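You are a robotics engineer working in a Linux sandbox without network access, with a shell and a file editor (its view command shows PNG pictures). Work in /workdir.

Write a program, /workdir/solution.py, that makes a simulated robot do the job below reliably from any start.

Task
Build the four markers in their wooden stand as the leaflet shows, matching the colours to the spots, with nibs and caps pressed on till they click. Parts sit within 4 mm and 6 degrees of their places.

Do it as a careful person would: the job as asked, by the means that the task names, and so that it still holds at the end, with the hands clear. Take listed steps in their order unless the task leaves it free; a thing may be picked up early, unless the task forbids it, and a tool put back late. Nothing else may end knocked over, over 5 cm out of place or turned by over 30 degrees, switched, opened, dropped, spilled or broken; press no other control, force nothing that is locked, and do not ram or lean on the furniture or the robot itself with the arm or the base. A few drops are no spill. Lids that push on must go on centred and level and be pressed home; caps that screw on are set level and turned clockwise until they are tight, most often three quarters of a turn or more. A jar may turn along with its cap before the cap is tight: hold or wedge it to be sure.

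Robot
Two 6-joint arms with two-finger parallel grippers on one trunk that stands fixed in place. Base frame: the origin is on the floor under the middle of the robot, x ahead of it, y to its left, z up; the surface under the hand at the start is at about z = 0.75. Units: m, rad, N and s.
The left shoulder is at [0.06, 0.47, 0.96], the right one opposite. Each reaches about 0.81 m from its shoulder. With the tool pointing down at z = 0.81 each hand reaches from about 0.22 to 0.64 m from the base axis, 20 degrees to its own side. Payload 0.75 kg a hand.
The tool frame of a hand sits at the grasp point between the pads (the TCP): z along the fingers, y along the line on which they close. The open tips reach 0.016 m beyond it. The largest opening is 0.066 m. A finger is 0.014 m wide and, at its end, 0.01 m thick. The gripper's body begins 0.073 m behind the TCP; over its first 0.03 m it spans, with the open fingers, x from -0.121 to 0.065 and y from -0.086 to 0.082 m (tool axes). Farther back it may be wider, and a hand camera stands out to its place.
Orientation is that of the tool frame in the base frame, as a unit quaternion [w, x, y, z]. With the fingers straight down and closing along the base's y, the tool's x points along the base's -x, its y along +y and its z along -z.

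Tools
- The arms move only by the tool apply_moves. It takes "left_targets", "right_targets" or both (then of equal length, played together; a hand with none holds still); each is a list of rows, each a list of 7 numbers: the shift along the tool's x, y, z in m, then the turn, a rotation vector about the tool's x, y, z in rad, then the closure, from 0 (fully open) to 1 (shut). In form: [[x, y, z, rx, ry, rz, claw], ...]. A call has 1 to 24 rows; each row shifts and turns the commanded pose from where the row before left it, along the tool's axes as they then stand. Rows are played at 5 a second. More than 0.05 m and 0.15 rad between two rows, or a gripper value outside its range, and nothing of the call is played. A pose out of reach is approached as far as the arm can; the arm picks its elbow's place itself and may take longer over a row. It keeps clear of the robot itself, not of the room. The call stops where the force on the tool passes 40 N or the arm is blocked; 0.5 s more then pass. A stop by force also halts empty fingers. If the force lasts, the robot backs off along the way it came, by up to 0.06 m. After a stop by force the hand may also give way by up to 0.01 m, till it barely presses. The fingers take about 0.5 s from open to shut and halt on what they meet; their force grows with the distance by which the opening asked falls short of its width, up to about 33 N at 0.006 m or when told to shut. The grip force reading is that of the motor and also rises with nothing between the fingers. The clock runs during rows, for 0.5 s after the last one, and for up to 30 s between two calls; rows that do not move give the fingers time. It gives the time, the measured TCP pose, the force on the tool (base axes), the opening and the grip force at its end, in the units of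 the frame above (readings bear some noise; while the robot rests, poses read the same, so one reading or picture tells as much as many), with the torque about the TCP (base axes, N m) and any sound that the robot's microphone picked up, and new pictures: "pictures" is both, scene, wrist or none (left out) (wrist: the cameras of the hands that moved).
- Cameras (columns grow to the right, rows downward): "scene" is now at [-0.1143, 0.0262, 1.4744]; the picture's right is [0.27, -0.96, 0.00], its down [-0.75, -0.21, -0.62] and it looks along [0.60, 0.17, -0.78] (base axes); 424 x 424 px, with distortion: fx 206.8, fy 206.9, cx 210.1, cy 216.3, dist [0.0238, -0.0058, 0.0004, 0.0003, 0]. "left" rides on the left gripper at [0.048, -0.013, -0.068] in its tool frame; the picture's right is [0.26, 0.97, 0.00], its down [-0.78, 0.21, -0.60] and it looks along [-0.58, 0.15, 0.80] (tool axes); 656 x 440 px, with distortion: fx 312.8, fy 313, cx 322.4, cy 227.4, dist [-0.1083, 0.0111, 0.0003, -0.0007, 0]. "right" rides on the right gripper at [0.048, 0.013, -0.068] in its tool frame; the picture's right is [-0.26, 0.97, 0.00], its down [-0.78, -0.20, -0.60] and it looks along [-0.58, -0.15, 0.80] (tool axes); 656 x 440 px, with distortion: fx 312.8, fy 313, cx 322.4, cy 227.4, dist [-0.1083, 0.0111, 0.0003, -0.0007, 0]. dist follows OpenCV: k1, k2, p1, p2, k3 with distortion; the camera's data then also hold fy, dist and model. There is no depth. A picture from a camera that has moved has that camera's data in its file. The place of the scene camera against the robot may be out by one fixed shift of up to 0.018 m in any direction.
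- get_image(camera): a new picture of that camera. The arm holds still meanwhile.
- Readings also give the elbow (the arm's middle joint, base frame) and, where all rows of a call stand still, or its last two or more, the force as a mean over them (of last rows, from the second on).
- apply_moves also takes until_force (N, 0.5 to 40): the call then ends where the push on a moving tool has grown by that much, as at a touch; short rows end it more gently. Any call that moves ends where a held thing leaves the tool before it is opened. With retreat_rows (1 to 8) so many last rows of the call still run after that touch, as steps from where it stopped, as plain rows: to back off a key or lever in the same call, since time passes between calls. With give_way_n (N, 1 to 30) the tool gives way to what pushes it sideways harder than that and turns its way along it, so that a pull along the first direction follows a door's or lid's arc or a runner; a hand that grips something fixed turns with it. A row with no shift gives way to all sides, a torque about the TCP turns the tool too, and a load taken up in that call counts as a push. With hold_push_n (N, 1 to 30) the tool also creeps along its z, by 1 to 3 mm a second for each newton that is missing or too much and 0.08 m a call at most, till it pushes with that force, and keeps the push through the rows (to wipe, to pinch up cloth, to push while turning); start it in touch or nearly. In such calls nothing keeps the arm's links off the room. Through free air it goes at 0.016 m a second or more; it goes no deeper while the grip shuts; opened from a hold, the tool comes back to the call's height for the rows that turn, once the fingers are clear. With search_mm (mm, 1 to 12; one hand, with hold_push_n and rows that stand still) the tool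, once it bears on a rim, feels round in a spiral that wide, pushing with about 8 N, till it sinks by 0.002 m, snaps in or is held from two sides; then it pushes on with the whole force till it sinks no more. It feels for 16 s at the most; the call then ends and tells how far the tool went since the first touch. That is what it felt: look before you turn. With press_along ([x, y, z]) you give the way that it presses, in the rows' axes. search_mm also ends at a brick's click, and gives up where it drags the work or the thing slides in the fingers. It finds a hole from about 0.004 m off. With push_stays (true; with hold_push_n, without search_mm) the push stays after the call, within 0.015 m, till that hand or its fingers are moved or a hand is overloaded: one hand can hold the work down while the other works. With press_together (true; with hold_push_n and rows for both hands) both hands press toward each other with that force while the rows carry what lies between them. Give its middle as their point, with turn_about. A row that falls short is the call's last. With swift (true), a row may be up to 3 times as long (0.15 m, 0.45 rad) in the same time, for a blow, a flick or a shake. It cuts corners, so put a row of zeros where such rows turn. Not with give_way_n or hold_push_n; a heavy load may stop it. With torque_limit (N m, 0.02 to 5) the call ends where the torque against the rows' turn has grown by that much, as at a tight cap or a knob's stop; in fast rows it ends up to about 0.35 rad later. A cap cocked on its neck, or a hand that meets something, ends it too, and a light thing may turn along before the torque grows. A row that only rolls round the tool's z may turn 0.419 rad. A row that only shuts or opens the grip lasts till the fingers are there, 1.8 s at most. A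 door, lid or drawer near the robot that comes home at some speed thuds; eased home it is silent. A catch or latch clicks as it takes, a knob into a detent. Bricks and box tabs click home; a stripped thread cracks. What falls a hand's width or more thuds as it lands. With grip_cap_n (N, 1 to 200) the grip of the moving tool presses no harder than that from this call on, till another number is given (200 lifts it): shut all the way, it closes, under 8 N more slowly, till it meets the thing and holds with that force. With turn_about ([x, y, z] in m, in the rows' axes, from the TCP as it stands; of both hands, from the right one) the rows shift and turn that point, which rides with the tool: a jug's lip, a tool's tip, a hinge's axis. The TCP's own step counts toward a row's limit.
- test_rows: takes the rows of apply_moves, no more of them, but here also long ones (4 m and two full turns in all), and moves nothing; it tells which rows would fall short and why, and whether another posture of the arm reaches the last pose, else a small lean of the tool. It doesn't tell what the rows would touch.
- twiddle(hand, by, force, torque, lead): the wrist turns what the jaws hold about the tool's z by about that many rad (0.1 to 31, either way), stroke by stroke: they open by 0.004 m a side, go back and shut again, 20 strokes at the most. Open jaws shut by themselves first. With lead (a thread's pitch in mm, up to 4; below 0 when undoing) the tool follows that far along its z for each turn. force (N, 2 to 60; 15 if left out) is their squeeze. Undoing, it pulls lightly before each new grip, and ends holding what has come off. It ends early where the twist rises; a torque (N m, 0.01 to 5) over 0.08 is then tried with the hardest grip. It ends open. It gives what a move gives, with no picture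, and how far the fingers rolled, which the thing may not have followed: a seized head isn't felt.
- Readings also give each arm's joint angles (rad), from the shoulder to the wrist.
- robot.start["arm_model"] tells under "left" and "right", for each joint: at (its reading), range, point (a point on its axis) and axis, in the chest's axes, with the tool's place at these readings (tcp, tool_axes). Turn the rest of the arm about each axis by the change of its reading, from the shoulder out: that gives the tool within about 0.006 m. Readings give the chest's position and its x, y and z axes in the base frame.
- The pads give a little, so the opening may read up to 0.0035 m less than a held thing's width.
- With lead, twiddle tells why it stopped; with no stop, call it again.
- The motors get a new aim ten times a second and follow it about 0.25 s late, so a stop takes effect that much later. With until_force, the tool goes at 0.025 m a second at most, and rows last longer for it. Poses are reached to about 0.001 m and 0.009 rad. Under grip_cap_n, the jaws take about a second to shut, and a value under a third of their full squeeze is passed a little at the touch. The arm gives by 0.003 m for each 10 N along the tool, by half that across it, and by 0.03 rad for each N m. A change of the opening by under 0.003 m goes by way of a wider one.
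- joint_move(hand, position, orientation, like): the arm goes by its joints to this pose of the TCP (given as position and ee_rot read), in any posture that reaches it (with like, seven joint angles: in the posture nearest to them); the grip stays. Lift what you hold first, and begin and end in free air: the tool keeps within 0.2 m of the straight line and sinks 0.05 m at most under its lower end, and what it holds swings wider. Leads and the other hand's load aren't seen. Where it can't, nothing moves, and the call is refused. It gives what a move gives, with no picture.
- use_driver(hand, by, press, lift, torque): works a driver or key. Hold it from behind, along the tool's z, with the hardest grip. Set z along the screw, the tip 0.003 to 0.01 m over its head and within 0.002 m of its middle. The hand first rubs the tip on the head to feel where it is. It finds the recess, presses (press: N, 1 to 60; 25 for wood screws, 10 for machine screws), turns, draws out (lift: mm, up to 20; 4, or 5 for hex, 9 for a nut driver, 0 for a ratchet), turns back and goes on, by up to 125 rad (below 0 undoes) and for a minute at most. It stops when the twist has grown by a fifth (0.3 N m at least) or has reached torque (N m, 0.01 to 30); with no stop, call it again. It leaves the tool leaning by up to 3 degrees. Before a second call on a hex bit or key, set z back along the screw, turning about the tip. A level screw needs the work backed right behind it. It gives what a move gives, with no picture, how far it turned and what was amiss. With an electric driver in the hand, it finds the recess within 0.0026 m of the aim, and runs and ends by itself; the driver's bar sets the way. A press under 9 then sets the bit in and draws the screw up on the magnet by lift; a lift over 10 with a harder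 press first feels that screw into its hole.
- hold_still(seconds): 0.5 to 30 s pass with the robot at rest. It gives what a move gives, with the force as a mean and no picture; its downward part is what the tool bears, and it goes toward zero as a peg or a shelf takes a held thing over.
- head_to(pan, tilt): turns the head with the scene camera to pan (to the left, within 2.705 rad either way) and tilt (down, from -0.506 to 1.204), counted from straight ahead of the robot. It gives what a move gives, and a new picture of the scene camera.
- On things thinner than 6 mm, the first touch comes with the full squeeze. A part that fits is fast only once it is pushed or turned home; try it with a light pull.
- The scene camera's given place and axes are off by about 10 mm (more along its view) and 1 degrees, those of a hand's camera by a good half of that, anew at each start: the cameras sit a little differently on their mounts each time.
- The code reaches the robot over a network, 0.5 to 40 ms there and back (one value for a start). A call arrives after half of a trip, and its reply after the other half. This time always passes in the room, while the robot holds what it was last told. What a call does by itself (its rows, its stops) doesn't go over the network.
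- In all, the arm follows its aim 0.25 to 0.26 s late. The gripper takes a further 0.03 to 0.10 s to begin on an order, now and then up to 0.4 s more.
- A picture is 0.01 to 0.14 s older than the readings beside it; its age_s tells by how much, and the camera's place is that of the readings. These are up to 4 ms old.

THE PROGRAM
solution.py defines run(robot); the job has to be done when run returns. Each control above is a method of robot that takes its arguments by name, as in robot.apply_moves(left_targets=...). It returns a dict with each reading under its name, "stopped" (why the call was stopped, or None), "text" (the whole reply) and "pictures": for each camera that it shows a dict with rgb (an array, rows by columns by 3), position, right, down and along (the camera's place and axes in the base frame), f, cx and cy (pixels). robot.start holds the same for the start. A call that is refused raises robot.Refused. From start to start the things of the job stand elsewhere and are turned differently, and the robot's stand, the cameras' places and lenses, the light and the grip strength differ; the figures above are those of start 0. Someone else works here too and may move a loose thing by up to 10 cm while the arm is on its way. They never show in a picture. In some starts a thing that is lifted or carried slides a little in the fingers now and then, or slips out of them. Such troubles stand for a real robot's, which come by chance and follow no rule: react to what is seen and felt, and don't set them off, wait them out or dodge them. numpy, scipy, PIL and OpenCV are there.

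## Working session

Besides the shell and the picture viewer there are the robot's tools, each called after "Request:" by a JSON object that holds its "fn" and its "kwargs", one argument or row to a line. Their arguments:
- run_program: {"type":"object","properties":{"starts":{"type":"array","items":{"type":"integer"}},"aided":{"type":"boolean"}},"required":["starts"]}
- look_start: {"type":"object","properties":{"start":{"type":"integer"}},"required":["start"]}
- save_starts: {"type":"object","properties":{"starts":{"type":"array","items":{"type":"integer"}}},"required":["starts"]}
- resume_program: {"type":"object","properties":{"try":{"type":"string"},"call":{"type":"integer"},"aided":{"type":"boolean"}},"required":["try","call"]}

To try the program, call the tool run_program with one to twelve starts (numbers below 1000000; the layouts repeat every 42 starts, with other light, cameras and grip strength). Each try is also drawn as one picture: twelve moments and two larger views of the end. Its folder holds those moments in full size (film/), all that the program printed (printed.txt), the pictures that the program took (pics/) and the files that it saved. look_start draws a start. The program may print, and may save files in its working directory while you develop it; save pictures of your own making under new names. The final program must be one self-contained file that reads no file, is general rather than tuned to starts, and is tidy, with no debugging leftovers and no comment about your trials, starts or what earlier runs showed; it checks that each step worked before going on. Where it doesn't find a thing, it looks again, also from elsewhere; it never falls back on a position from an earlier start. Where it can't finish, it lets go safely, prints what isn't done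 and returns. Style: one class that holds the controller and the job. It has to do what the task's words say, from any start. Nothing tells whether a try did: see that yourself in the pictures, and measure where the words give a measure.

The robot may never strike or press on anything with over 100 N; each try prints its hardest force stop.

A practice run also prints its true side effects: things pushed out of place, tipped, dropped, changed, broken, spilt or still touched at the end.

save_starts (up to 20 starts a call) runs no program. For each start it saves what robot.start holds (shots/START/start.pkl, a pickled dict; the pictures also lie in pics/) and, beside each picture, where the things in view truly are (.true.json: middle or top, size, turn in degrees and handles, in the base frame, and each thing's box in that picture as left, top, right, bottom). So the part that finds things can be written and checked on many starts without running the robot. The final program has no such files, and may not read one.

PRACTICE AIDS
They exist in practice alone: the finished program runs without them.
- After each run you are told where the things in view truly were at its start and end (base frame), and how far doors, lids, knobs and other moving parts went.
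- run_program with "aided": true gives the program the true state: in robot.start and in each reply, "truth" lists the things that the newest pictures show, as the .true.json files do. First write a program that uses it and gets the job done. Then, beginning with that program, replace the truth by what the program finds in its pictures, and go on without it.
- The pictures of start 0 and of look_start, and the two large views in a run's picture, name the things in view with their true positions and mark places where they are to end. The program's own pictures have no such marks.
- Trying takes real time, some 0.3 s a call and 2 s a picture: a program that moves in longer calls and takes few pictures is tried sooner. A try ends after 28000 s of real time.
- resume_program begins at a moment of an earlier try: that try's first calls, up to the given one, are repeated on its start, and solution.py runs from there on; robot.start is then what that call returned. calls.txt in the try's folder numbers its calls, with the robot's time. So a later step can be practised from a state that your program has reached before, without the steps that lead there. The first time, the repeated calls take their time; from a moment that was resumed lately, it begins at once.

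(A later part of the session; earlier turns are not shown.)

View /tmp/m1.png

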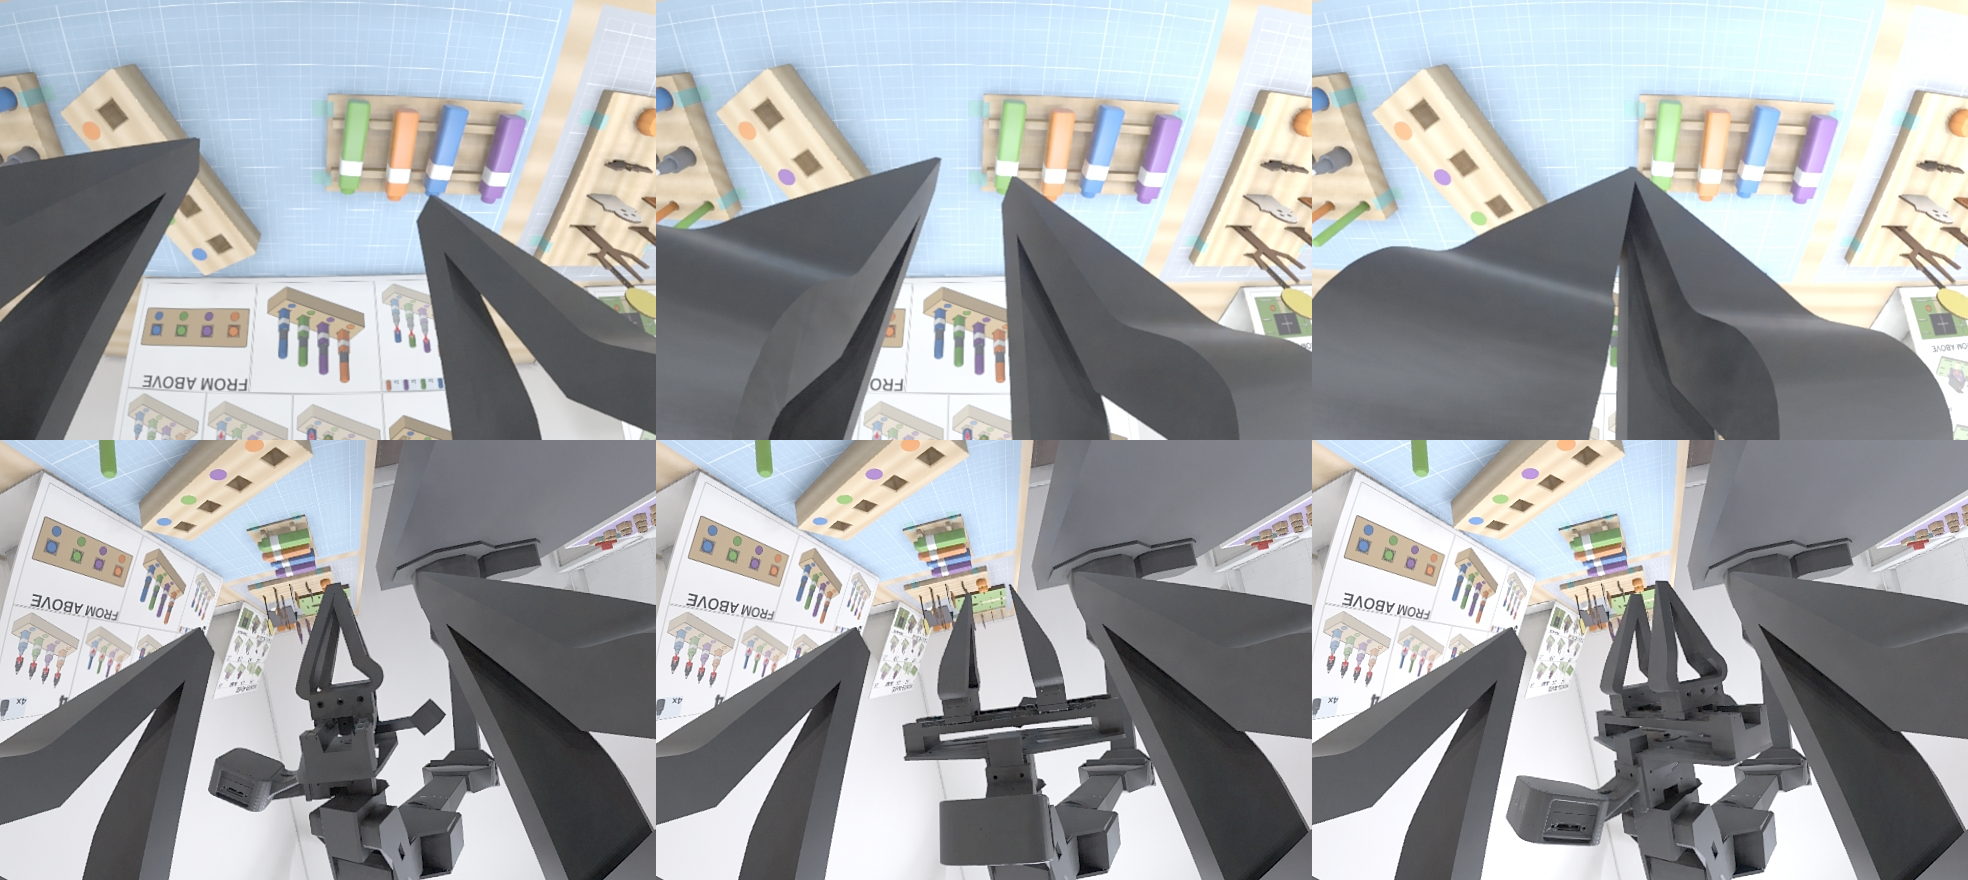

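```bash
cd /workdir && ls -la . dev runs && cat dev/base.py
```

```text
.:
total 164
drwxr-xr-x  7 agent agent   4096 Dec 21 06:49 .
drwxr-xr-x 22 root  root    4096 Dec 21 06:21 ..
-rw-r--r--  1 agent agent    552 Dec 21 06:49 crop.py
drwxr-xr-x  2 agent agent   4096 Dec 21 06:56 dev
-rw-r--r--  1 agent agent 111585 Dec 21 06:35 lay.pkl
-rw-r--r--  1 agent agent   1006 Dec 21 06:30 lay.py
-rw-r--r--  1 agent agent   1281 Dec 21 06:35 lay2.py
-rw-r--r--  1 agent agent    623 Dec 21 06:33 mont.py
drwxr-xr-x  2 agent agent   4096 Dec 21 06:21 pics
drwxr-xr-x 10 agent agent   4096 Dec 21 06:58 runs
drwxr-xr-x 46 agent agent   4096 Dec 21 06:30 shots
-rw-r--r--  1 agent agent   4667 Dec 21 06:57 solution.py
drwxr-xr-x  3 agent agent   4096 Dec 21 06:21 start0

dev:
total 108
drwxr-xr-x 2 agent agent  4096 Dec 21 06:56 .
drwxr-xr-x 7 agent agent  4096 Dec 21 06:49 ..
-rw-r--r-- 1 agent agent   854 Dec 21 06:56 G.pkl
-rw-r--r-- 1 agent agent  4103 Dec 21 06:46 base.py
-rw-r--r-- 1 agent agent 57476 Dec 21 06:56 cams.pkl
-rw-r--r-- 1 agent agent  3201 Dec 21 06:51 geo.py
-rw-r--r-- 1 agent agent   594 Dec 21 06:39 show.py
-rw-r--r-- 1 agent agent   571 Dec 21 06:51 t1.py
-rw-r--r-- 1 agent agent  3472 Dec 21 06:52 t2.py
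-rw-r--r-- 1 agent agent  1055 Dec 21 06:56 t3.py
-rw-r--r-- 1 agent agent  7123 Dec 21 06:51 vis.py

runs:
total 40
drwxr-xr-x 10 agent agent 4096 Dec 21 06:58 .
drwxr-xr-x  7 agent agent 4096 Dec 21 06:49 ..
drwxr-xr-x  3 agent agent 4096 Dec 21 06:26 002_start1
drwxr-xr-x  4 agent agent 4096 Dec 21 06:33 005_start4
drwxr-xr-x  4 agent agent 4096 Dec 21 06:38 006_start4
drwxr-xr-x  4 agent agent 4096 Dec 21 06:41 007_start4
drwxr-xr-x  4 agent agent 4096 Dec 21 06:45 008_start5
drwxr-xr-x  4 agent agent 4096 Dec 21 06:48 009_start5
drwxr-xr-x  4 agent agent 4096 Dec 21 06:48 009_start9
drwxr-xr-x  4 agent agent 4096 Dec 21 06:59 010_start9
import numpy as np, time, os, sys, pickle
from scipy.spatial.transform import Rotation as Rot
np.set_printoptions(precision=4,suppress=True,linewidth=200)
def q2R(q): return Rot.from_quat([q[1],q[2],q[3],q[0]]).as_matrix()
def rv2R(v): return Rot.from_rotvec(v).as_matrix()
def R2rv(R): return Rot.from_matrix(R).as_rotvec()
def Rx(a): c,s=np.cos(a),np.sin(a); return np.array([[1,0,0],[0,c,-s],[0,s,c]])
def Ry(a): c,s=np.cos(a),np.sin(a); return np.array([[c,0,s],[0,1,0],[-s,0,c]])
def Rz(a): c,s=np.cos(a),np.sin(a); return np.array([[c,-s,0],[s,c,0],[0,0,1]])
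DOWN=np.array([[-1,0,0],[0,1,0],[0,0,-1.]])
def ori(yaw=0,pitch=0): # pitch>0: fingers point forward
    return Rz(np.radians(yaw))@Ry(-np.radians(pitch))@DOWN
SH={'left':np.array([.06,.47,.96]),'right':np.array([.06,-.47,.96])}
SG={'left':np.array([-1,1,1,-1,1,-1]),'right':np.array([1,1,1,1,1,1])}
LT=0.1997
def fk(h,q,full=False):
    """q: six angles in the right arm's convention"""
    o=SH[h]; R0=Rz(q[0]); R1=R0@Ry(q[1]); e=o+R1@[.06,0,.3]
    R2=R1@Ry(q[2]); w=e+R2@[0,0,.3]; R3=R2@Rz(q[3]); R4=R3@Ry(q[4]); R5=R4@Rz(q[5])
    p=w+R5[:,2]*LT
    if not full: return p,R5
    ax=np.array([[0,0,1],R0[:,1],R0[:,1],R2[:,2],R3[:,1],R4[:,2]]); pt=np.array([o,o,e,w,w,w])
    J=np.vstack([np.cross(ax,p-pt).T,ax.T])
    return p,R5,J,e,w
def ik(h,p,R,flip=False):
    w=np.array(p)-R[:,2]*LT-SH[h]; q0=np.arctan2(w[1],w[0]); r=np.hypot(w[0],w[1]); d=np.hypot(r,w[2])
    a=np.hypot(.06,.3); b=.3; c=(d*d-a*a-b*b)/(2*a*b)
    if abs(c)>1: return None
    el=np.arccos(c); sh=np.arctan2(r,w[2])-np.arctan2(b*np.sin(el),a+b*np.cos(el)); off=np.arctan2(.06,.3)
    q1=sh-off; q2=el+off
    M=(Rz(q0)@Ry(q1+q2)).T@R
    s=-1 if flip else 1
    q4=s*np.arccos(np.clip(M[2,2],-1,1)); q3=np.arctan2(s*M[1,2],s*M[0,2]); q5=np.arctan2(s*M[2,1],-s*M[2,0])
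    return np.array([q0,q1,q2,q3,q4,q5])
def readq(h,m): return np.array(m[h+'_joint angles'])[[0,1,3,4,5,6]]*SG[h]
def readp(h,m): return np.array(m[h+'_position']),q2R(m[h+'_ee_rot'])
class A:
    def __init__(s,robot):
        s.r=robot; s.last=robot.start; s.log=[]
        s.cmd={h:readp(h,s.last) for h in('left','right')}
        s.claw={'left':0,'right':0}
    def rec(s,m,tag=None):
        m={**s.last,'pictures':{},**m}; s.last=m
        s.log.append(dict(m={k:v for k,v in m.items()},cmd=dict(s.cmd),tag=tag)); return m
    def go(s,h,p,R,pic=None,n=None,still=0,tag=None,**k):
        p0,R0=s.cmd[h]; p=np.array(p,float)
        rv=R2rv(R0.T@R)
        n=n or int(max(1,np.ceil(np.linalg.norm(p-p0)/0.03),np.ceil(np.linalg.norm(rv)/0.12)))
        rows=[];Rc=R0
        for i in range(n):
            rows.append([*(Rc.T@(p-p0)/n),*(rv/n),s.claw[h]]); Rc=Rc@rv2R(rv/n)
        rows+=[[0,0,0,0,0,0,s.claw[h]]]*still; n=len(rows)
        for i in range(0,n,24):
            kw={h+'_targets':[[float(x) for x in r] for r in rows[i:i+24]]}
            if pic and i+24>=n: kw['pictures']=pic
            m=s.r.apply_moves(**kw,**k)
        s.cmd[h]=(p,R)
        return s.rec(m,tag)
    def hold(s,t,tag=None): return s.rec(s.r.hold_still(seconds=t),tag)
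    def save(s): pickle.dump(s.log,open('log.pkl','wb'))
LIM=np.array([[-3.05,3.05],[-1.81,1.22],[0.035,3.1],[-3.05,3.05],[-1.83,2.19],[-3.05,3.05]])
def best_ik(h,p,R):
    c=[q for q in (ik(h,p,R,f) for f in(False,True)) if q is not None and np.all((q>LIM[:,0])&(q<LIM[:,1]))]
    return min(c,key=lambda q:abs(q[3])) if c else None
def quat(R): return [float(x) for x in Rot.from_matrix(R).as_quat()[[3,0,1,2]]]
def jm(a,h,p,R,tag=None):
    q=best_ik(h,p,R)
    if q is None: print('unreachable',h,p); return None
    like=[float(x) for x in np.insert(q*SG[h],2,0)]
    t=time.time()
    try: m=a.r.joint_move(hand=h,position=[float(x) for x in p],orientation=quat(R),like=like)
    except a.r.Refused as e: print('refused',e); return None
    a.cmd[h]=(np.array(p),R); dt=m['t']-a.last['t']; a.rec(m,tag)
    print('jm',h,np.array(p),'dq',(readq(h,m)-q)*1000,'dt %.1f real %.1f'%(dt,time.time()-t),m['stopped'] or '')
    return m
CAMP={'left':np.array([0.0472,-0.0127,-0.0683]),'right':np.array([0.0472,0.0127,-0.0683])}
```

```bash
cd /workdir && cat dev/vis.py dev/geo.py
```

```text
import numpy as np, cv2
from types import SimpleNamespace as NS
from scipy.spatial.transform import Rotation as Rot
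from scipy.ndimage import map_coordinates
def rv2R(v): return Rot.from_rotvec(v).as_matrix()
def R2rv(R): return Rot.from_matrix(R).as_rotvec()
def pose(R=None,p=(0,0,0)):
    T=np.eye(4); T[:3,3]=p
    if R is not None: T[:3,:3]=R
    return T
inv=np.linalg.inv
def app(T,P): return np.asarray(P)@T[:3,:3].T+T[:3,3]
def nudge(T,d): return pose(rv2R(d[3:])@T[:3,:3],T[:3,3]+d[:3])
def gap(A,B): return np.r_[A[:3,3]-B[:3,3],R2rv(A[:3,:3]@B[:3,:3].T)]
ORANGE,PURPLE,GREEN,BLUE,WOOD,DARK,WHITE,OWN=range(8)
def loft(rings,at=(0,0),step=3.0,counts=None):
    """rings (mm): z, half x, half y, corner radius, colour of the face up to the next ring"""
    th=np.arange(32)*np.pi/16; u=np.c_[np.cos(th),np.sin(th)]
    z=[r[0] for r in rings]; H=[(a-c)*abs(u[:,0])+(b-c)*abs(u[:,1])+c for _,a,b,c,_ in rings]
    V=[]
    for h,zz in zip(H,z):
        u2,h2=np.roll(u,-1,0),np.roll(h,-1); s=np.sin(np.pi/16)
        V.append(np.c_[(h*u2[:,1]-h2*u[:,1])/s+at[0],(h2*u[:,0]-h*u2[:,0])/s+at[1],np.full(32,zz)])
    N=[np.tile([0,0,-1.],(32,1))]; col=[rings[0][4]]; solids=[]
    for k in range(len(rings)-1):
        n=np.c_[u*(z[k+1]-z[k]),H[k]-H[k+1]]; n/=np.linalg.norm(n,axis=1)[:,None]+1e-12; N.append(n); col.append(rings[k][4])
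        if z[k+1]-z[k]>2:
            d=np.sum(n*V[k],1)[::2]
            solids.append(np.vstack([np.c_[n[::2],d*1e-3],[0,0,1,z[k+1]*1e-3],[0,0,-1,-z[k]*1e-3]]))
    N.append(np.tile([0,0,1.],(32,1))); col.append(rings[-1][4]); rows=[]
    def add(a,b,n1,n2,c1,c2,tag):
        L=np.linalg.norm(b-a)
        if L<1e-6: return
        m=int(np.ceil(L/step)) if counts is None else counts.setdefault(tag,int(np.ceil(L/step)))
        for f in (np.arange(m)+.5)/m: rows.append([*(a+f*(b-a))*1e-3,*(b-a)/L,*n1,*n2,c1,c2,L/m*1e-3])
    for k in range(len(rings)):
        for j in range(32):
            add(V[k][j-1],V[k][j],N[k][j],N[k+1][j],col[k],col[k+1],(k,j,0))
            if k+1<len(rings) and z[k+1]-z[k]>1.5: add(V[k+1][j],V[k][j],N[k+1][j],N[k+1][(j+1)%32],col[k+1],col[k+1],(k,j,1))
    return NS(E=np.array(rows),solids=solids)
def join(*S): return NS(E=np.vstack([s.E for s in S]),solids=sum([s.solids for s in S],[]))
def disc(x,y,z,r,c):
    th=np.arange(24)*np.pi/12; o=np.ones(24)
    return NS(E=np.c_[(x+r*np.cos(th))*1e-3,(y+r*np.sin(th))*1e-3,o*z*1e-3,-np.sin(th),np.cos(th),0*o,0*o,0*o,o,0*o,0*o,o,o*WOOD,o*c,o*r*np.pi/12e3],solids=[])
def rnd(z,r,c): return (z,r,r,r,c)
def make_view(pic,T=None):
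    rgb=pic['rgb']
    v=NS(rgb=rgb,K=np.array([pic['f'],pic['fy'],pic['cx'],pic['cy']]),dist=np.array(pic['dist'],float))
    v.T=pose(np.c_[pic['right'],pic['down'],pic['along']],pic['position']) if T is None else T
    v.T[:3,:3]=Rot.from_matrix(v.T[:3,:3]).as_matrix()
    v.img=cv2.GaussianBlur(rgb.astype(np.float32)/255,(0,0),0.6)
    v.cls=classes(v.img)
    return v
def classes(img):
    h,s,val=cv2.split(cv2.cvtColor(img,cv2.COLOR_RGB2HSV))
    ramp=lambda x,a,b:np.clip((x-a)/(b-a),0,1)
    hue=lambda c,w:ramp(abs((h-c+180)%360-180),w+8,w)
    lit=ramp(val,.08,.16)
    return np.dstack([hue(19,10)*ramp(s,.48,.58)*lit,hue(275,22)*ramp(s,.2,.32)*lit,hue(98,22)*ramp(s,.3,.42)*lit,hue(216,14)*ramp(s,.45,.56)*lit,
      hue(38,18)*ramp(s,.08,.16)*ramp(s,.65,.55)*ramp(val,.15,.25),ramp(val,.6,.42)*ramp(s*val,.16,.1),ramp(s,.25,.15)*ramp(val,.35,.5)]).astype(np.float32)
def project(v,Pc):
    z=np.maximum(Pc[...,2],1e-3); x,y=Pc[...,0]/z,Pc[...,1]/z; r2=np.minimum(x*x+y*y,3.5); k1,k2,p1,p2,k3=v.dist
    g=1+r2*(k1+r2*(k2+r2*k3))
    return np.stack([v.K[0]*(x*g+2*p1*x*y+p2*(r2+2*x*x))+v.K[2],v.K[1]*(y*g+p1*(r2+2*y*y)+2*p2*x*y)+v.K[3]],-1)
def rays(v,uv):
    K=np.array([[v.K[0],0,v.K[2]],[0,v.K[1],v.K[3]],[0,0,1]])
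    x=cv2.undistortPointsIter(np.array(uv,float).reshape(-1,1,2),K,v.dist,None,None,(3,30,1e-9)).reshape(-1,2)
    return np.c_[x,np.ones(len(x))]@v.T[:3,:3].T
def on_plane(v,uv,z):
    d=rays(v,uv); return v.T[:3,3]+d*((z-v.T[2,3])/d[:,2])[:,None]
def hidden(eye,P,bodies):
    out=np.zeros(len(P),bool)
    for b in bodies:
        Ti=inv(b.T); e=app(Ti,eye); D=app(Ti,P)-e
        for S in b.shape.solids:
            num=S[:,3]-getattr(b,'shrink',4e-4)-S[:,:3]@e; den=D@S[:,:3].T; den[den==0]=1e-12; t=num/den
            t0=np.where(den<0,t,0).max(1); t1=np.where(den>0,t,1).min(1)
            out|=np.maximum(t0,0)<np.minimum(t1,1)
    return out
def outline(v,b,occ):
    """indices, 'inner' colour and sign of the edges of b that v sees"""
    E=b.shape.E; eye=app(inv(b.T),v.T[:3,3]); d=eye-E[:,:3]; d/=np.linalg.norm(d,axis=1)[:,None]
    f1,f2=np.sum(d*E[:,6:9],1),np.sum(d*E[:,9:12],1)
    sil=(f1>0)!=(f2>0); crease=(f1>0.1)&(f2>0.1)&((E[:,12]!=E[:,13])|(np.sum(E[:,6:9]*E[:,9:12],1)<0.5))
    i=np.flatnonzero(sil|crease); E=E[i]
    P=app(b.T,E[:,:3]); Ti=inv(v.T); Pc=app(Ti,P); uv=project(v,Pc)
    t=(project(v,app(Ti@b.T,E[:,:3]+1e-4*E[:,3:6]))-uv)*1e4; L=np.linalg.norm(t,axis=1)+1e-9
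    n=np.c_[t[:,1],-t[:,0]]/L[:,None]
    H,W=v.rgb.shape[:2]
    ok=(Pc[:,2]>0.015)&(uv[:,0]>4)&(uv[:,0]<W-5)&(uv[:,1]>4)&(uv[:,1]<H-5)&(np.hypot(Pc[:,0],Pc[:,1])<1.8*Pc[:,2])
    ok[ok]=~hidden(v.T[:3,3],P[ok],occ)
    second=np.where(sil[i],f2[i]>0,(E[:,13]<WOOD)|(E[:,13]==OWN)|(E[:,12]==WHITE))
    c=np.where(second,E[:,13],E[:,12]).astype(int); c[c==OWN]=getattr(b,'colour',0)
    c[~sil[i]&(E[:,12]==E[:,13])]=-1
    n*=np.where(second,-1,1)[:,None]
    return NS(i=i[ok],P=E[ok,:3],uv=uv[ok],n=n[ok],c=c[ok],px=(L*E[:,14])[ok])
def sample(img,xy): return cv2.remap(img,xy[...,0].astype(np.float32),xy[...,1].astype(np.float32),cv2.INTER_LINEAR,borderMode=cv2.BORDER_REPLICATE)
def measure(v,o,reach):
    s=np.arange(-reach-3,reach+3.01,0.5); t=o.n[:,::-1]*[1,-1]
    xy=o.uv[:,None]+s[None,:,None]*o.n[:,None]
    prof=sum(sample(v.img,xy+k*t[:,None]) for k in(-1,0,1))/3
    g=np.linalg.norm(prof[:,2:]-prof[:,:-2],axis=2); g=np.pad(g,((0,0),(1,1)))
    m=np.zeros(g.shape,np.float32)
    for c in np.unique(o.c[o.c>=0]): m[o.c==c]=sample(v.cls[...,c],xy[o.c==c])
    a,b,c=g[:,5:-7],g[:,6:-6],g[:,7:-5]
    gate=np.where(o.c[:,None]>=0,(0.1+0.9*m[:,2:-10])*(1-0.8*m[:,10:-2]),0.5)
    score=np.where((b>=a)&(b>c),b*b/(b*b+0.04**2)*gate,0)
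    d=s[6:-6]+0.25*(a-c)/np.minimum(a-2*b+c,-1e-9)
    k=np.argsort(-score,1)[:,:4]
    o.d=np.clip(np.take_along_axis(d,k,1),-99,99); o.s=np.take_along_axis(score,k,1)
    return o
def residual(v,b,o):
    Ti=inv(v.T); P=app(b.T,o.P); Pc=app(Ti,P); uv=project(v,Pc)
    g=np.stack([np.sum((project(v,Pc+1e-5*e)-uv)*o.n,1) for e in Ti[:3,:3].T],1)*1e5
    return np.sum((uv-o.uv)*o.n,1),g,P
def soft(o,r,sig):
    e=o.d-r[:,None]; w=o.s*np.exp(-e*e/(2*sig*sig)); tot=w.sum(1)
    return (w*e).sum(1)/(tot+1e-9),tot/(tot+0.08)
def draw(v,obs,sc=2):
    im=cv2.resize(v.rgb,None,fx=sc,fy=sc,interpolation=cv2.INTER_CUBIC)
    for o in obs:
        for k,(p,n) in enumerate(zip(o.uv,o.n)):
            good=getattr(o,'w',np.ones(len(o.uv)))[k]>.5
            c=tuple(int(round(x)) for x in (p+.5)*sc-.5); cv2.circle(im,c,1,(0,255,0) if good else (255,0,0),-1)
    return im
import sys; sys.path.insert(0,'/workdir/dev')
from base import *; from vis import *
G0=dict(sx=110,sy=37.5,sz=36,sc=3,sb=1,pitch=50,hv=8,spv=-20,spr=8,ho=12,
 ba=10,bc=3.5,bl=80,bw0=54,bw1=68,bn=7.5,bch=1,
 cr=4.5,cch=1,nr=9.5,nh=24,n2=6.3,n2h=36,n3=3.2,n3h=44,nt=2.5,pr=9.5,pch=1.2,
 rx=85,ry=100,rz=29,rox=0,roy=0,rb=1,rc=3)
CNT={}
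def shapes(G):
    g=NS(**G); c=lambda k:CNT.setdefault(k,{})
    S={}
    S['stand']=join(loft([(0,g.sx,g.sy,g.sc,WOOD),(g.sz-g.sb,g.sx,g.sy,g.sc,WOOD),(g.sz,g.sx-g.sb,g.sy-g.sb,g.sc-g.sb,WOOD)],step=4,counts=c('st')),
      *[disc((k-1.5)*g.pitch,g.spv,g.sz+.1,g.spr,k) for k in range(4)])
    S['barrel']=loft([(0,g.ba-g.bch,g.ba-g.bch,g.bc-g.bch,OWN),(g.bch,g.ba,g.ba,g.bc,OWN),(g.bw0,g.ba,g.ba,g.bc,WHITE),(g.bw1,g.ba,g.ba,g.bc,OWN),(g.bl,g.ba,g.ba,g.bc,OWN),rnd(g.bl,g.bn,OWN),rnd(87,g.bn,OWN),rnd(88,g.bn-1,OWN)],counts=c('ba'))
    S['cartridge']=loft([rnd(0,g.cr-g.cch,OWN),rnd(g.cch,g.cr,OWN),rnd(94-g.cch,g.cr,OWN),rnd(94,g.cr-g.cch,OWN)],counts=c('ca'))
    S['nib']=loft([rnd(0,g.nr,DARK),rnd(g.nh,g.nr,DARK),rnd(g.nh,g.n2,DARK),rnd(g.n2h,g.n2,DARK),rnd(g.n3h,g.n3,DARK),rnd(g.n3h,g.nt,WHITE),rnd(49,g.nt*.9,WHITE),rnd(54,.6,WHITE)],counts=c('nb'))
    S['cap']=loft([rnd(0,g.pr,OWN),rnd(38-g.pch,g.pr,OWN),rnd(38,g.pr-g.pch,OWN)],counts=c('cp'))
    S['rack']=loft([(0,g.rx,g.ry,g.rc,WOOD),(g.rz-g.rb,g.rx,g.ry,g.rc,WOOD),(g.rz,g.rx-g.rb,g.ry-g.rb,g.rc-g.rb,WOOD)],at=(g.rox,g.roy),step=4,counts=c('rk'))
    return S
COL=dict(orange=0,purple=1,green=2,blue=3)
def bodies(T,S):
    B=[]
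    for t in T:
        n=t['name']; c=np.array(t['centre']); kind=n.split()[-1]; R=Rz(np.radians(t['yaw']))
        if kind=='barrel' and t['tilt']>45: R=R@Rx(-np.pi/2)
        B.append(NS(kind=kind,shape=S[kind],colour=COL.get(n.split()[0],0),T=pose(R,c-R[:,2]*t['size'][2]/2)))
    m=np.median([b.T[:3,3] for b in B if b.kind=='nib'],0)
    B.append(NS(kind='cap',shape=S['cap'],colour=3,T=pose(None,[m[0]-.06,m[1]+.075,.77])))
    B.append(NS(kind='rack',shape=S['rack'],colour=0,T=pose(None,[m[0],m[1],.75])))
    return B
def fingermask(v):
    m=(v.img.max(2)<0.24).astype(np.uint8); m=cv2.morphologyEx(m,cv2.MORPH_OPEN,np.ones((5,5)))
    n,l=cv2.connectedComponents(m); k=np.isin(l,[x for x in set(l[-1])|set(l[200:,0])|set(l[200:,-1]) if x]); k[:135]=0
    return cv2.dilate(k.astype(np.uint8),np.ones((9,9)))>0
def sub(o,k): return NS(**{a:b[k] for a,b in vars(o).items()})
def fitcam(v,B,sched=((25,10),(12,5),(6,2),(3,.8)),kinds=None):
    T0=v.T.copy(); fm=fingermask(v); W0=np.diag([1/.02**2]*3+[1/.08**2]*3)
    for reach,sig in sched:
        O=[]
        for b in B:
            if kinds and b.kind not in kinds: continue
            o=outline(v,b,B); o=sub(o,~fm[o.uv[:,1].astype(int),o.uv[:,0].astype(int)])
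            if len(o.i): O.append((b,measure(v,o,reach)))
        for it in range(6):
            A=W0.copy(); y=-W0@gap(v.T,T0)
            for b,o in O:
                r,g,P=residual(v,b,o); o.e,o.w=soft(o,r,sig*(1.5-it*.1)); o.r=r; J=-np.c_[g,np.cross(P-v.T[:3,3],g)]; w=o.w*np.minimum(o.px,6)/6/sig**2
                A+=J.T@(J*w[:,None]); y+=J.T@(w*o.e)
            v.T=nudge(v.T,np.linalg.solve(A,y))
    v.cov=inv(A)
    return O
```

```bash
cd /workdir && cat solution.py | tail -20; ls runs/010_start9/pics | head -60; cat mont.py crop.py; cat dev/t3.py
```

```text
    q=best_ik(h,p,R)
    if q is None: print('unreachable',h,p); return None
    like=[float(x) for x in np.insert(q*SG[h],2,0)]
    t=time.time()
    try: m=a.r.joint_move(hand=h,position=[float(x) for x in p],orientation=quat(R),like=like)
    except a.r.Refused as e: print('refused',e); return None
    a.cmd[h]=(np.array(p),R); dt=m['t']-a.last['t']; a.rec(m,tag)
    print('jm',h,np.array(p),'dq',(readq(h,m)-q)*1000,'dt %.1f real %.1f'%(dt,time.time()-t),m['stopped'] or '')
    return m
CAMP={'left':np.array([0.0472,-0.0127,-0.0683]),'right':np.array([0.0472,0.0127,-0.0683])}
def run(robot):
    a=A(robot)
    jm(a,'right',[0.3,-0.1,1.02],ori(90,54)); jm(a,'left',[0.3,0.3,1.0],ori(-20,0))
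    for c in (0,.35,.7,.85,1):
        a.rec(robot.apply_moves(left_targets=[[0,0,0,0,0,0,c]]*4,right_targets=[[0,0,0,0,0,0,c]]*4,pictures='wrist'),'fing')
    a.rec(robot.apply_moves(left_targets=[[0,0,0,0,0,0,.55]]*4,right_targets=[[0,0,0,0,0,0,0]]*4),'x')
    for yaw in(0,-90,-45):
        jm(a,'left',[0.29,0.04,0.97],ori(yaw,0)); a.hold(.5); a.rec(robot.get_image(camera='right'),'grip')
    jm(a,'left',[0.3,0.3,1.0],ori(-20,0))
    a.save()
000_left.json
000_left.png
000_right.json
000_right.png
000_scene.json
000_scene.png
003_left.json
003_left.png
003_right.json
003_right.png
005_left.json
005_left.png
005_right.json
005_right.png
006_left.json
006_left.png
006_right.json
006_right.png
007_left.json
007_left.png
007_right.json
007_right.png
008_left.json
008_left.png
008_right.json
008_right.png
013_right.json
013_right.png
017_right.json
017_right.png
020_right.json
020_right.png
import sys
from PIL import Image, ImageDraw
# usage: mont.py out cols scale rot files...
out,cols,sc,rot=sys.argv[1],int(sys.argv[2]),float(sys.argv[3]),int(sys.argv[4])
ims=[]
for f in sys.argv[5:]:
    im=Image.open(f).convert('RGB')
    if rot: im=im.rotate(rot,expand=True)
    im=im.resize((int(im.width*sc),int(im.height*sc)),Image.LANCZOS)
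    ImageDraw.Draw(im).text((3,3),f.split('/')[-1],fill=(255,0,0))
    ims.append(im)
w=max(i.width for i in ims);h=max(i.height for i in ims)
W=Image.new('RGB',(w*cols,h*((len(ims)+cols-1)//cols)))
for i,im in enumerate(ims): W.paste(im,((i%cols)*w,(i//cols)*h))
W.save(out)
import sys
from PIL import Image, ImageDraw
# crop.py out cols scale file:x0,y0,x1,y1 ...
out,cols,sc=sys.argv[1],int(sys.argv[2]),float(sys.argv[3]); ims=[]
for a in sys.argv[4:]:
    f,b=a.split(':'); b=[int(x) for x in b.split(',')]
    im=Image.open(f).convert('RGB').crop(b); im=im.resize((int(im.width*sc),int(im.height*sc)),Image.BICUBIC); ims.append(im)
w=max(i.width for i in ims);h=max(i.height for i in ims)
W=Image.new('RGB',(w*cols,h*((len(ims)+cols-1)//cols)))
for i,im in enumerate(ims): W.paste(im,((i%cols)*w,(i//cols)*h))
W.save(out)
from geo import *
from scipy.optimize import least_squares
np.set_printoptions(precision=1,suppress=True,linewidth=200,formatter={'float':'{:6.1f}'.format})
C=pickle.load(open('cams.pkl','rb'))
for h in SH:
    M=np.array([gap(inv(c['tool'])@c['T0'],np.eye(4)) for c in C if c['h']==h]); print(h,M.mean(0)*1000,M.std(0)*1000)
    X0=nudge(np.eye(4),M.mean(0))
    for s in (0,1):
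        D=[c for c in C if c['h']==h and c['set']==s]
        def model(x,c):
            q=c['q']+x[:6]; return pose(*fk(h,q)[::-1])@nudge(X0,x[6:12])
        def f(x): return np.r_[np.concatenate([gap(c['T'],model(x,c))/([.001]*3+[.005]*3) for c in D]),x[:6]/.05,x[6:9]/.005,x[9:12]/.01]
        r=least_squares(f,np.zeros(12),loss='soft_l1'); x=r.x
        print(h,s,'offs',x[:6]*1000,'mount',x[6:]*1000)
        for c in D:
            # residual in joint space
            Tt=c['T']@inv(nudge(X0,x[6:12])); q=c['q']+x[:6]; p,R,J,_,_=fk(h,q,True); e=gap(Tt,pose(R,p))
            print('  res',e*1000,'| joint',np.linalg.solve(J,e)*1000,'| q',c['q']*57.3) if s==1 else 0
```

View /workdir/start0/pics/000_left.png

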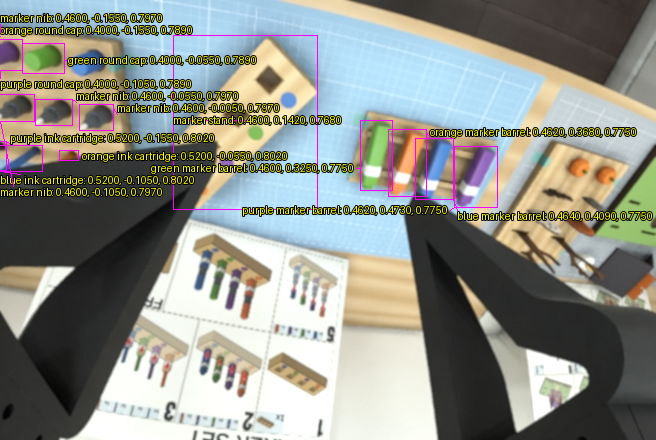

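View /workdir/start0/pics/000_scene.png

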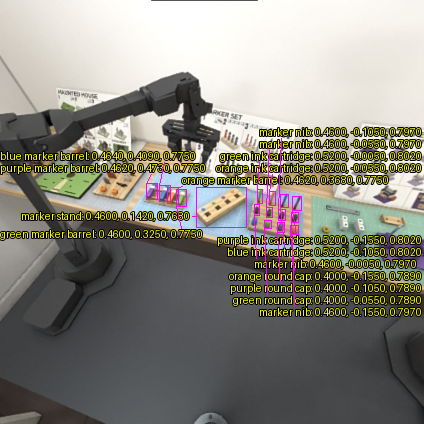

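```bash
cd /workdir && P=runs/010_start9/pics && python mont.py /tmp/m.png 2 0.9 0 $P/003_left.png $P/006_left.png $P/007_left.png $P/017_right.png
```

```text
(no output)
```

View /tmp/m.png

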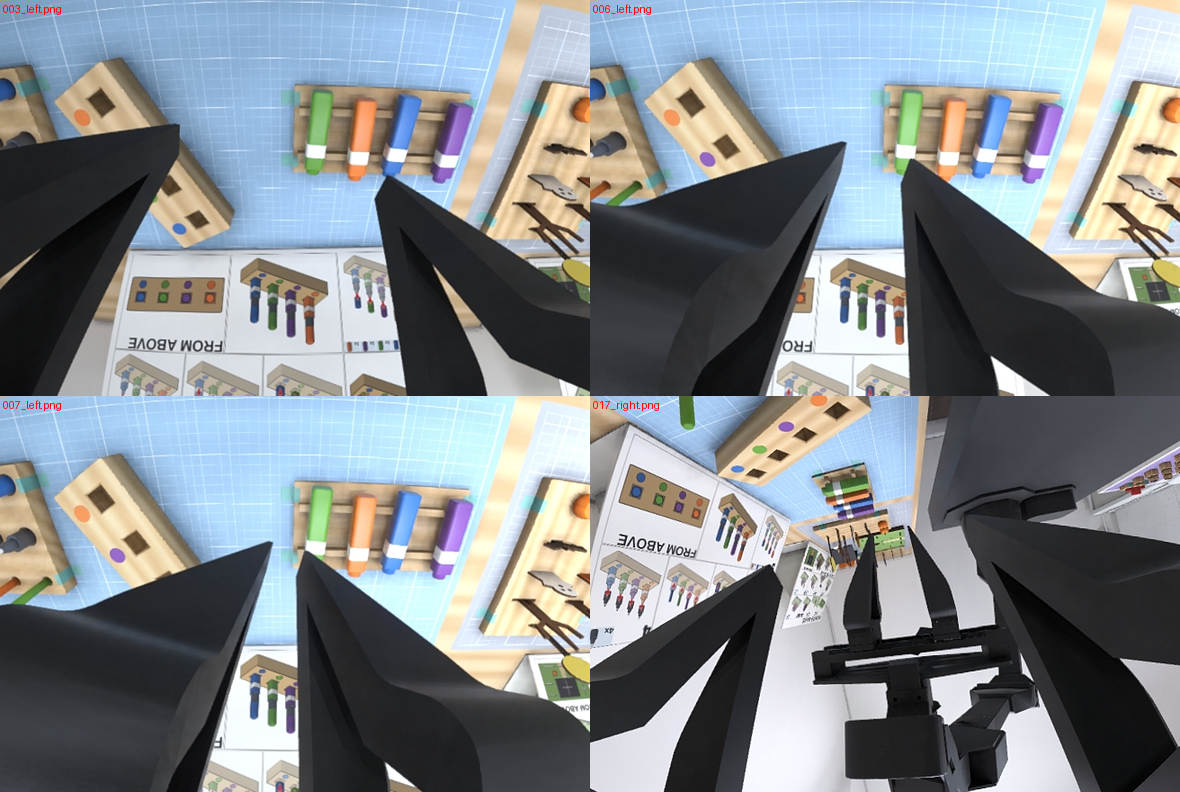

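```bash
cd /workdir && cat > /tmp/z.py <<'E'
import cv2,numpy as np
P='runs/010_start9/pics/'
def c(f,x0,y0,x1,y1,s):
    im=cv2.imread(P+f)[y0:y1,x0:x1].astype(np.float32)/255
    im=cv2.resize(im,None,fx=s,fy=s,interpolation=cv2.INTER_CUBIC)
    return (np.clip(im,0,1)**.45*255).astype(np.uint8)
a=c('003_left.png',90,120,250,280,3); b=c('003_left.png',390,180,550,340,3)
d=c('020_right.png',220,110,460,350,2); e=c('013_right.png',220,110,460,350,2)
cv2.imwrite('/tmp/m.png',np.vstack([np.hstack([a,b]),np.hstack([d,e])]))
E
python /tmp/z.py
```

```text
(no output)
```

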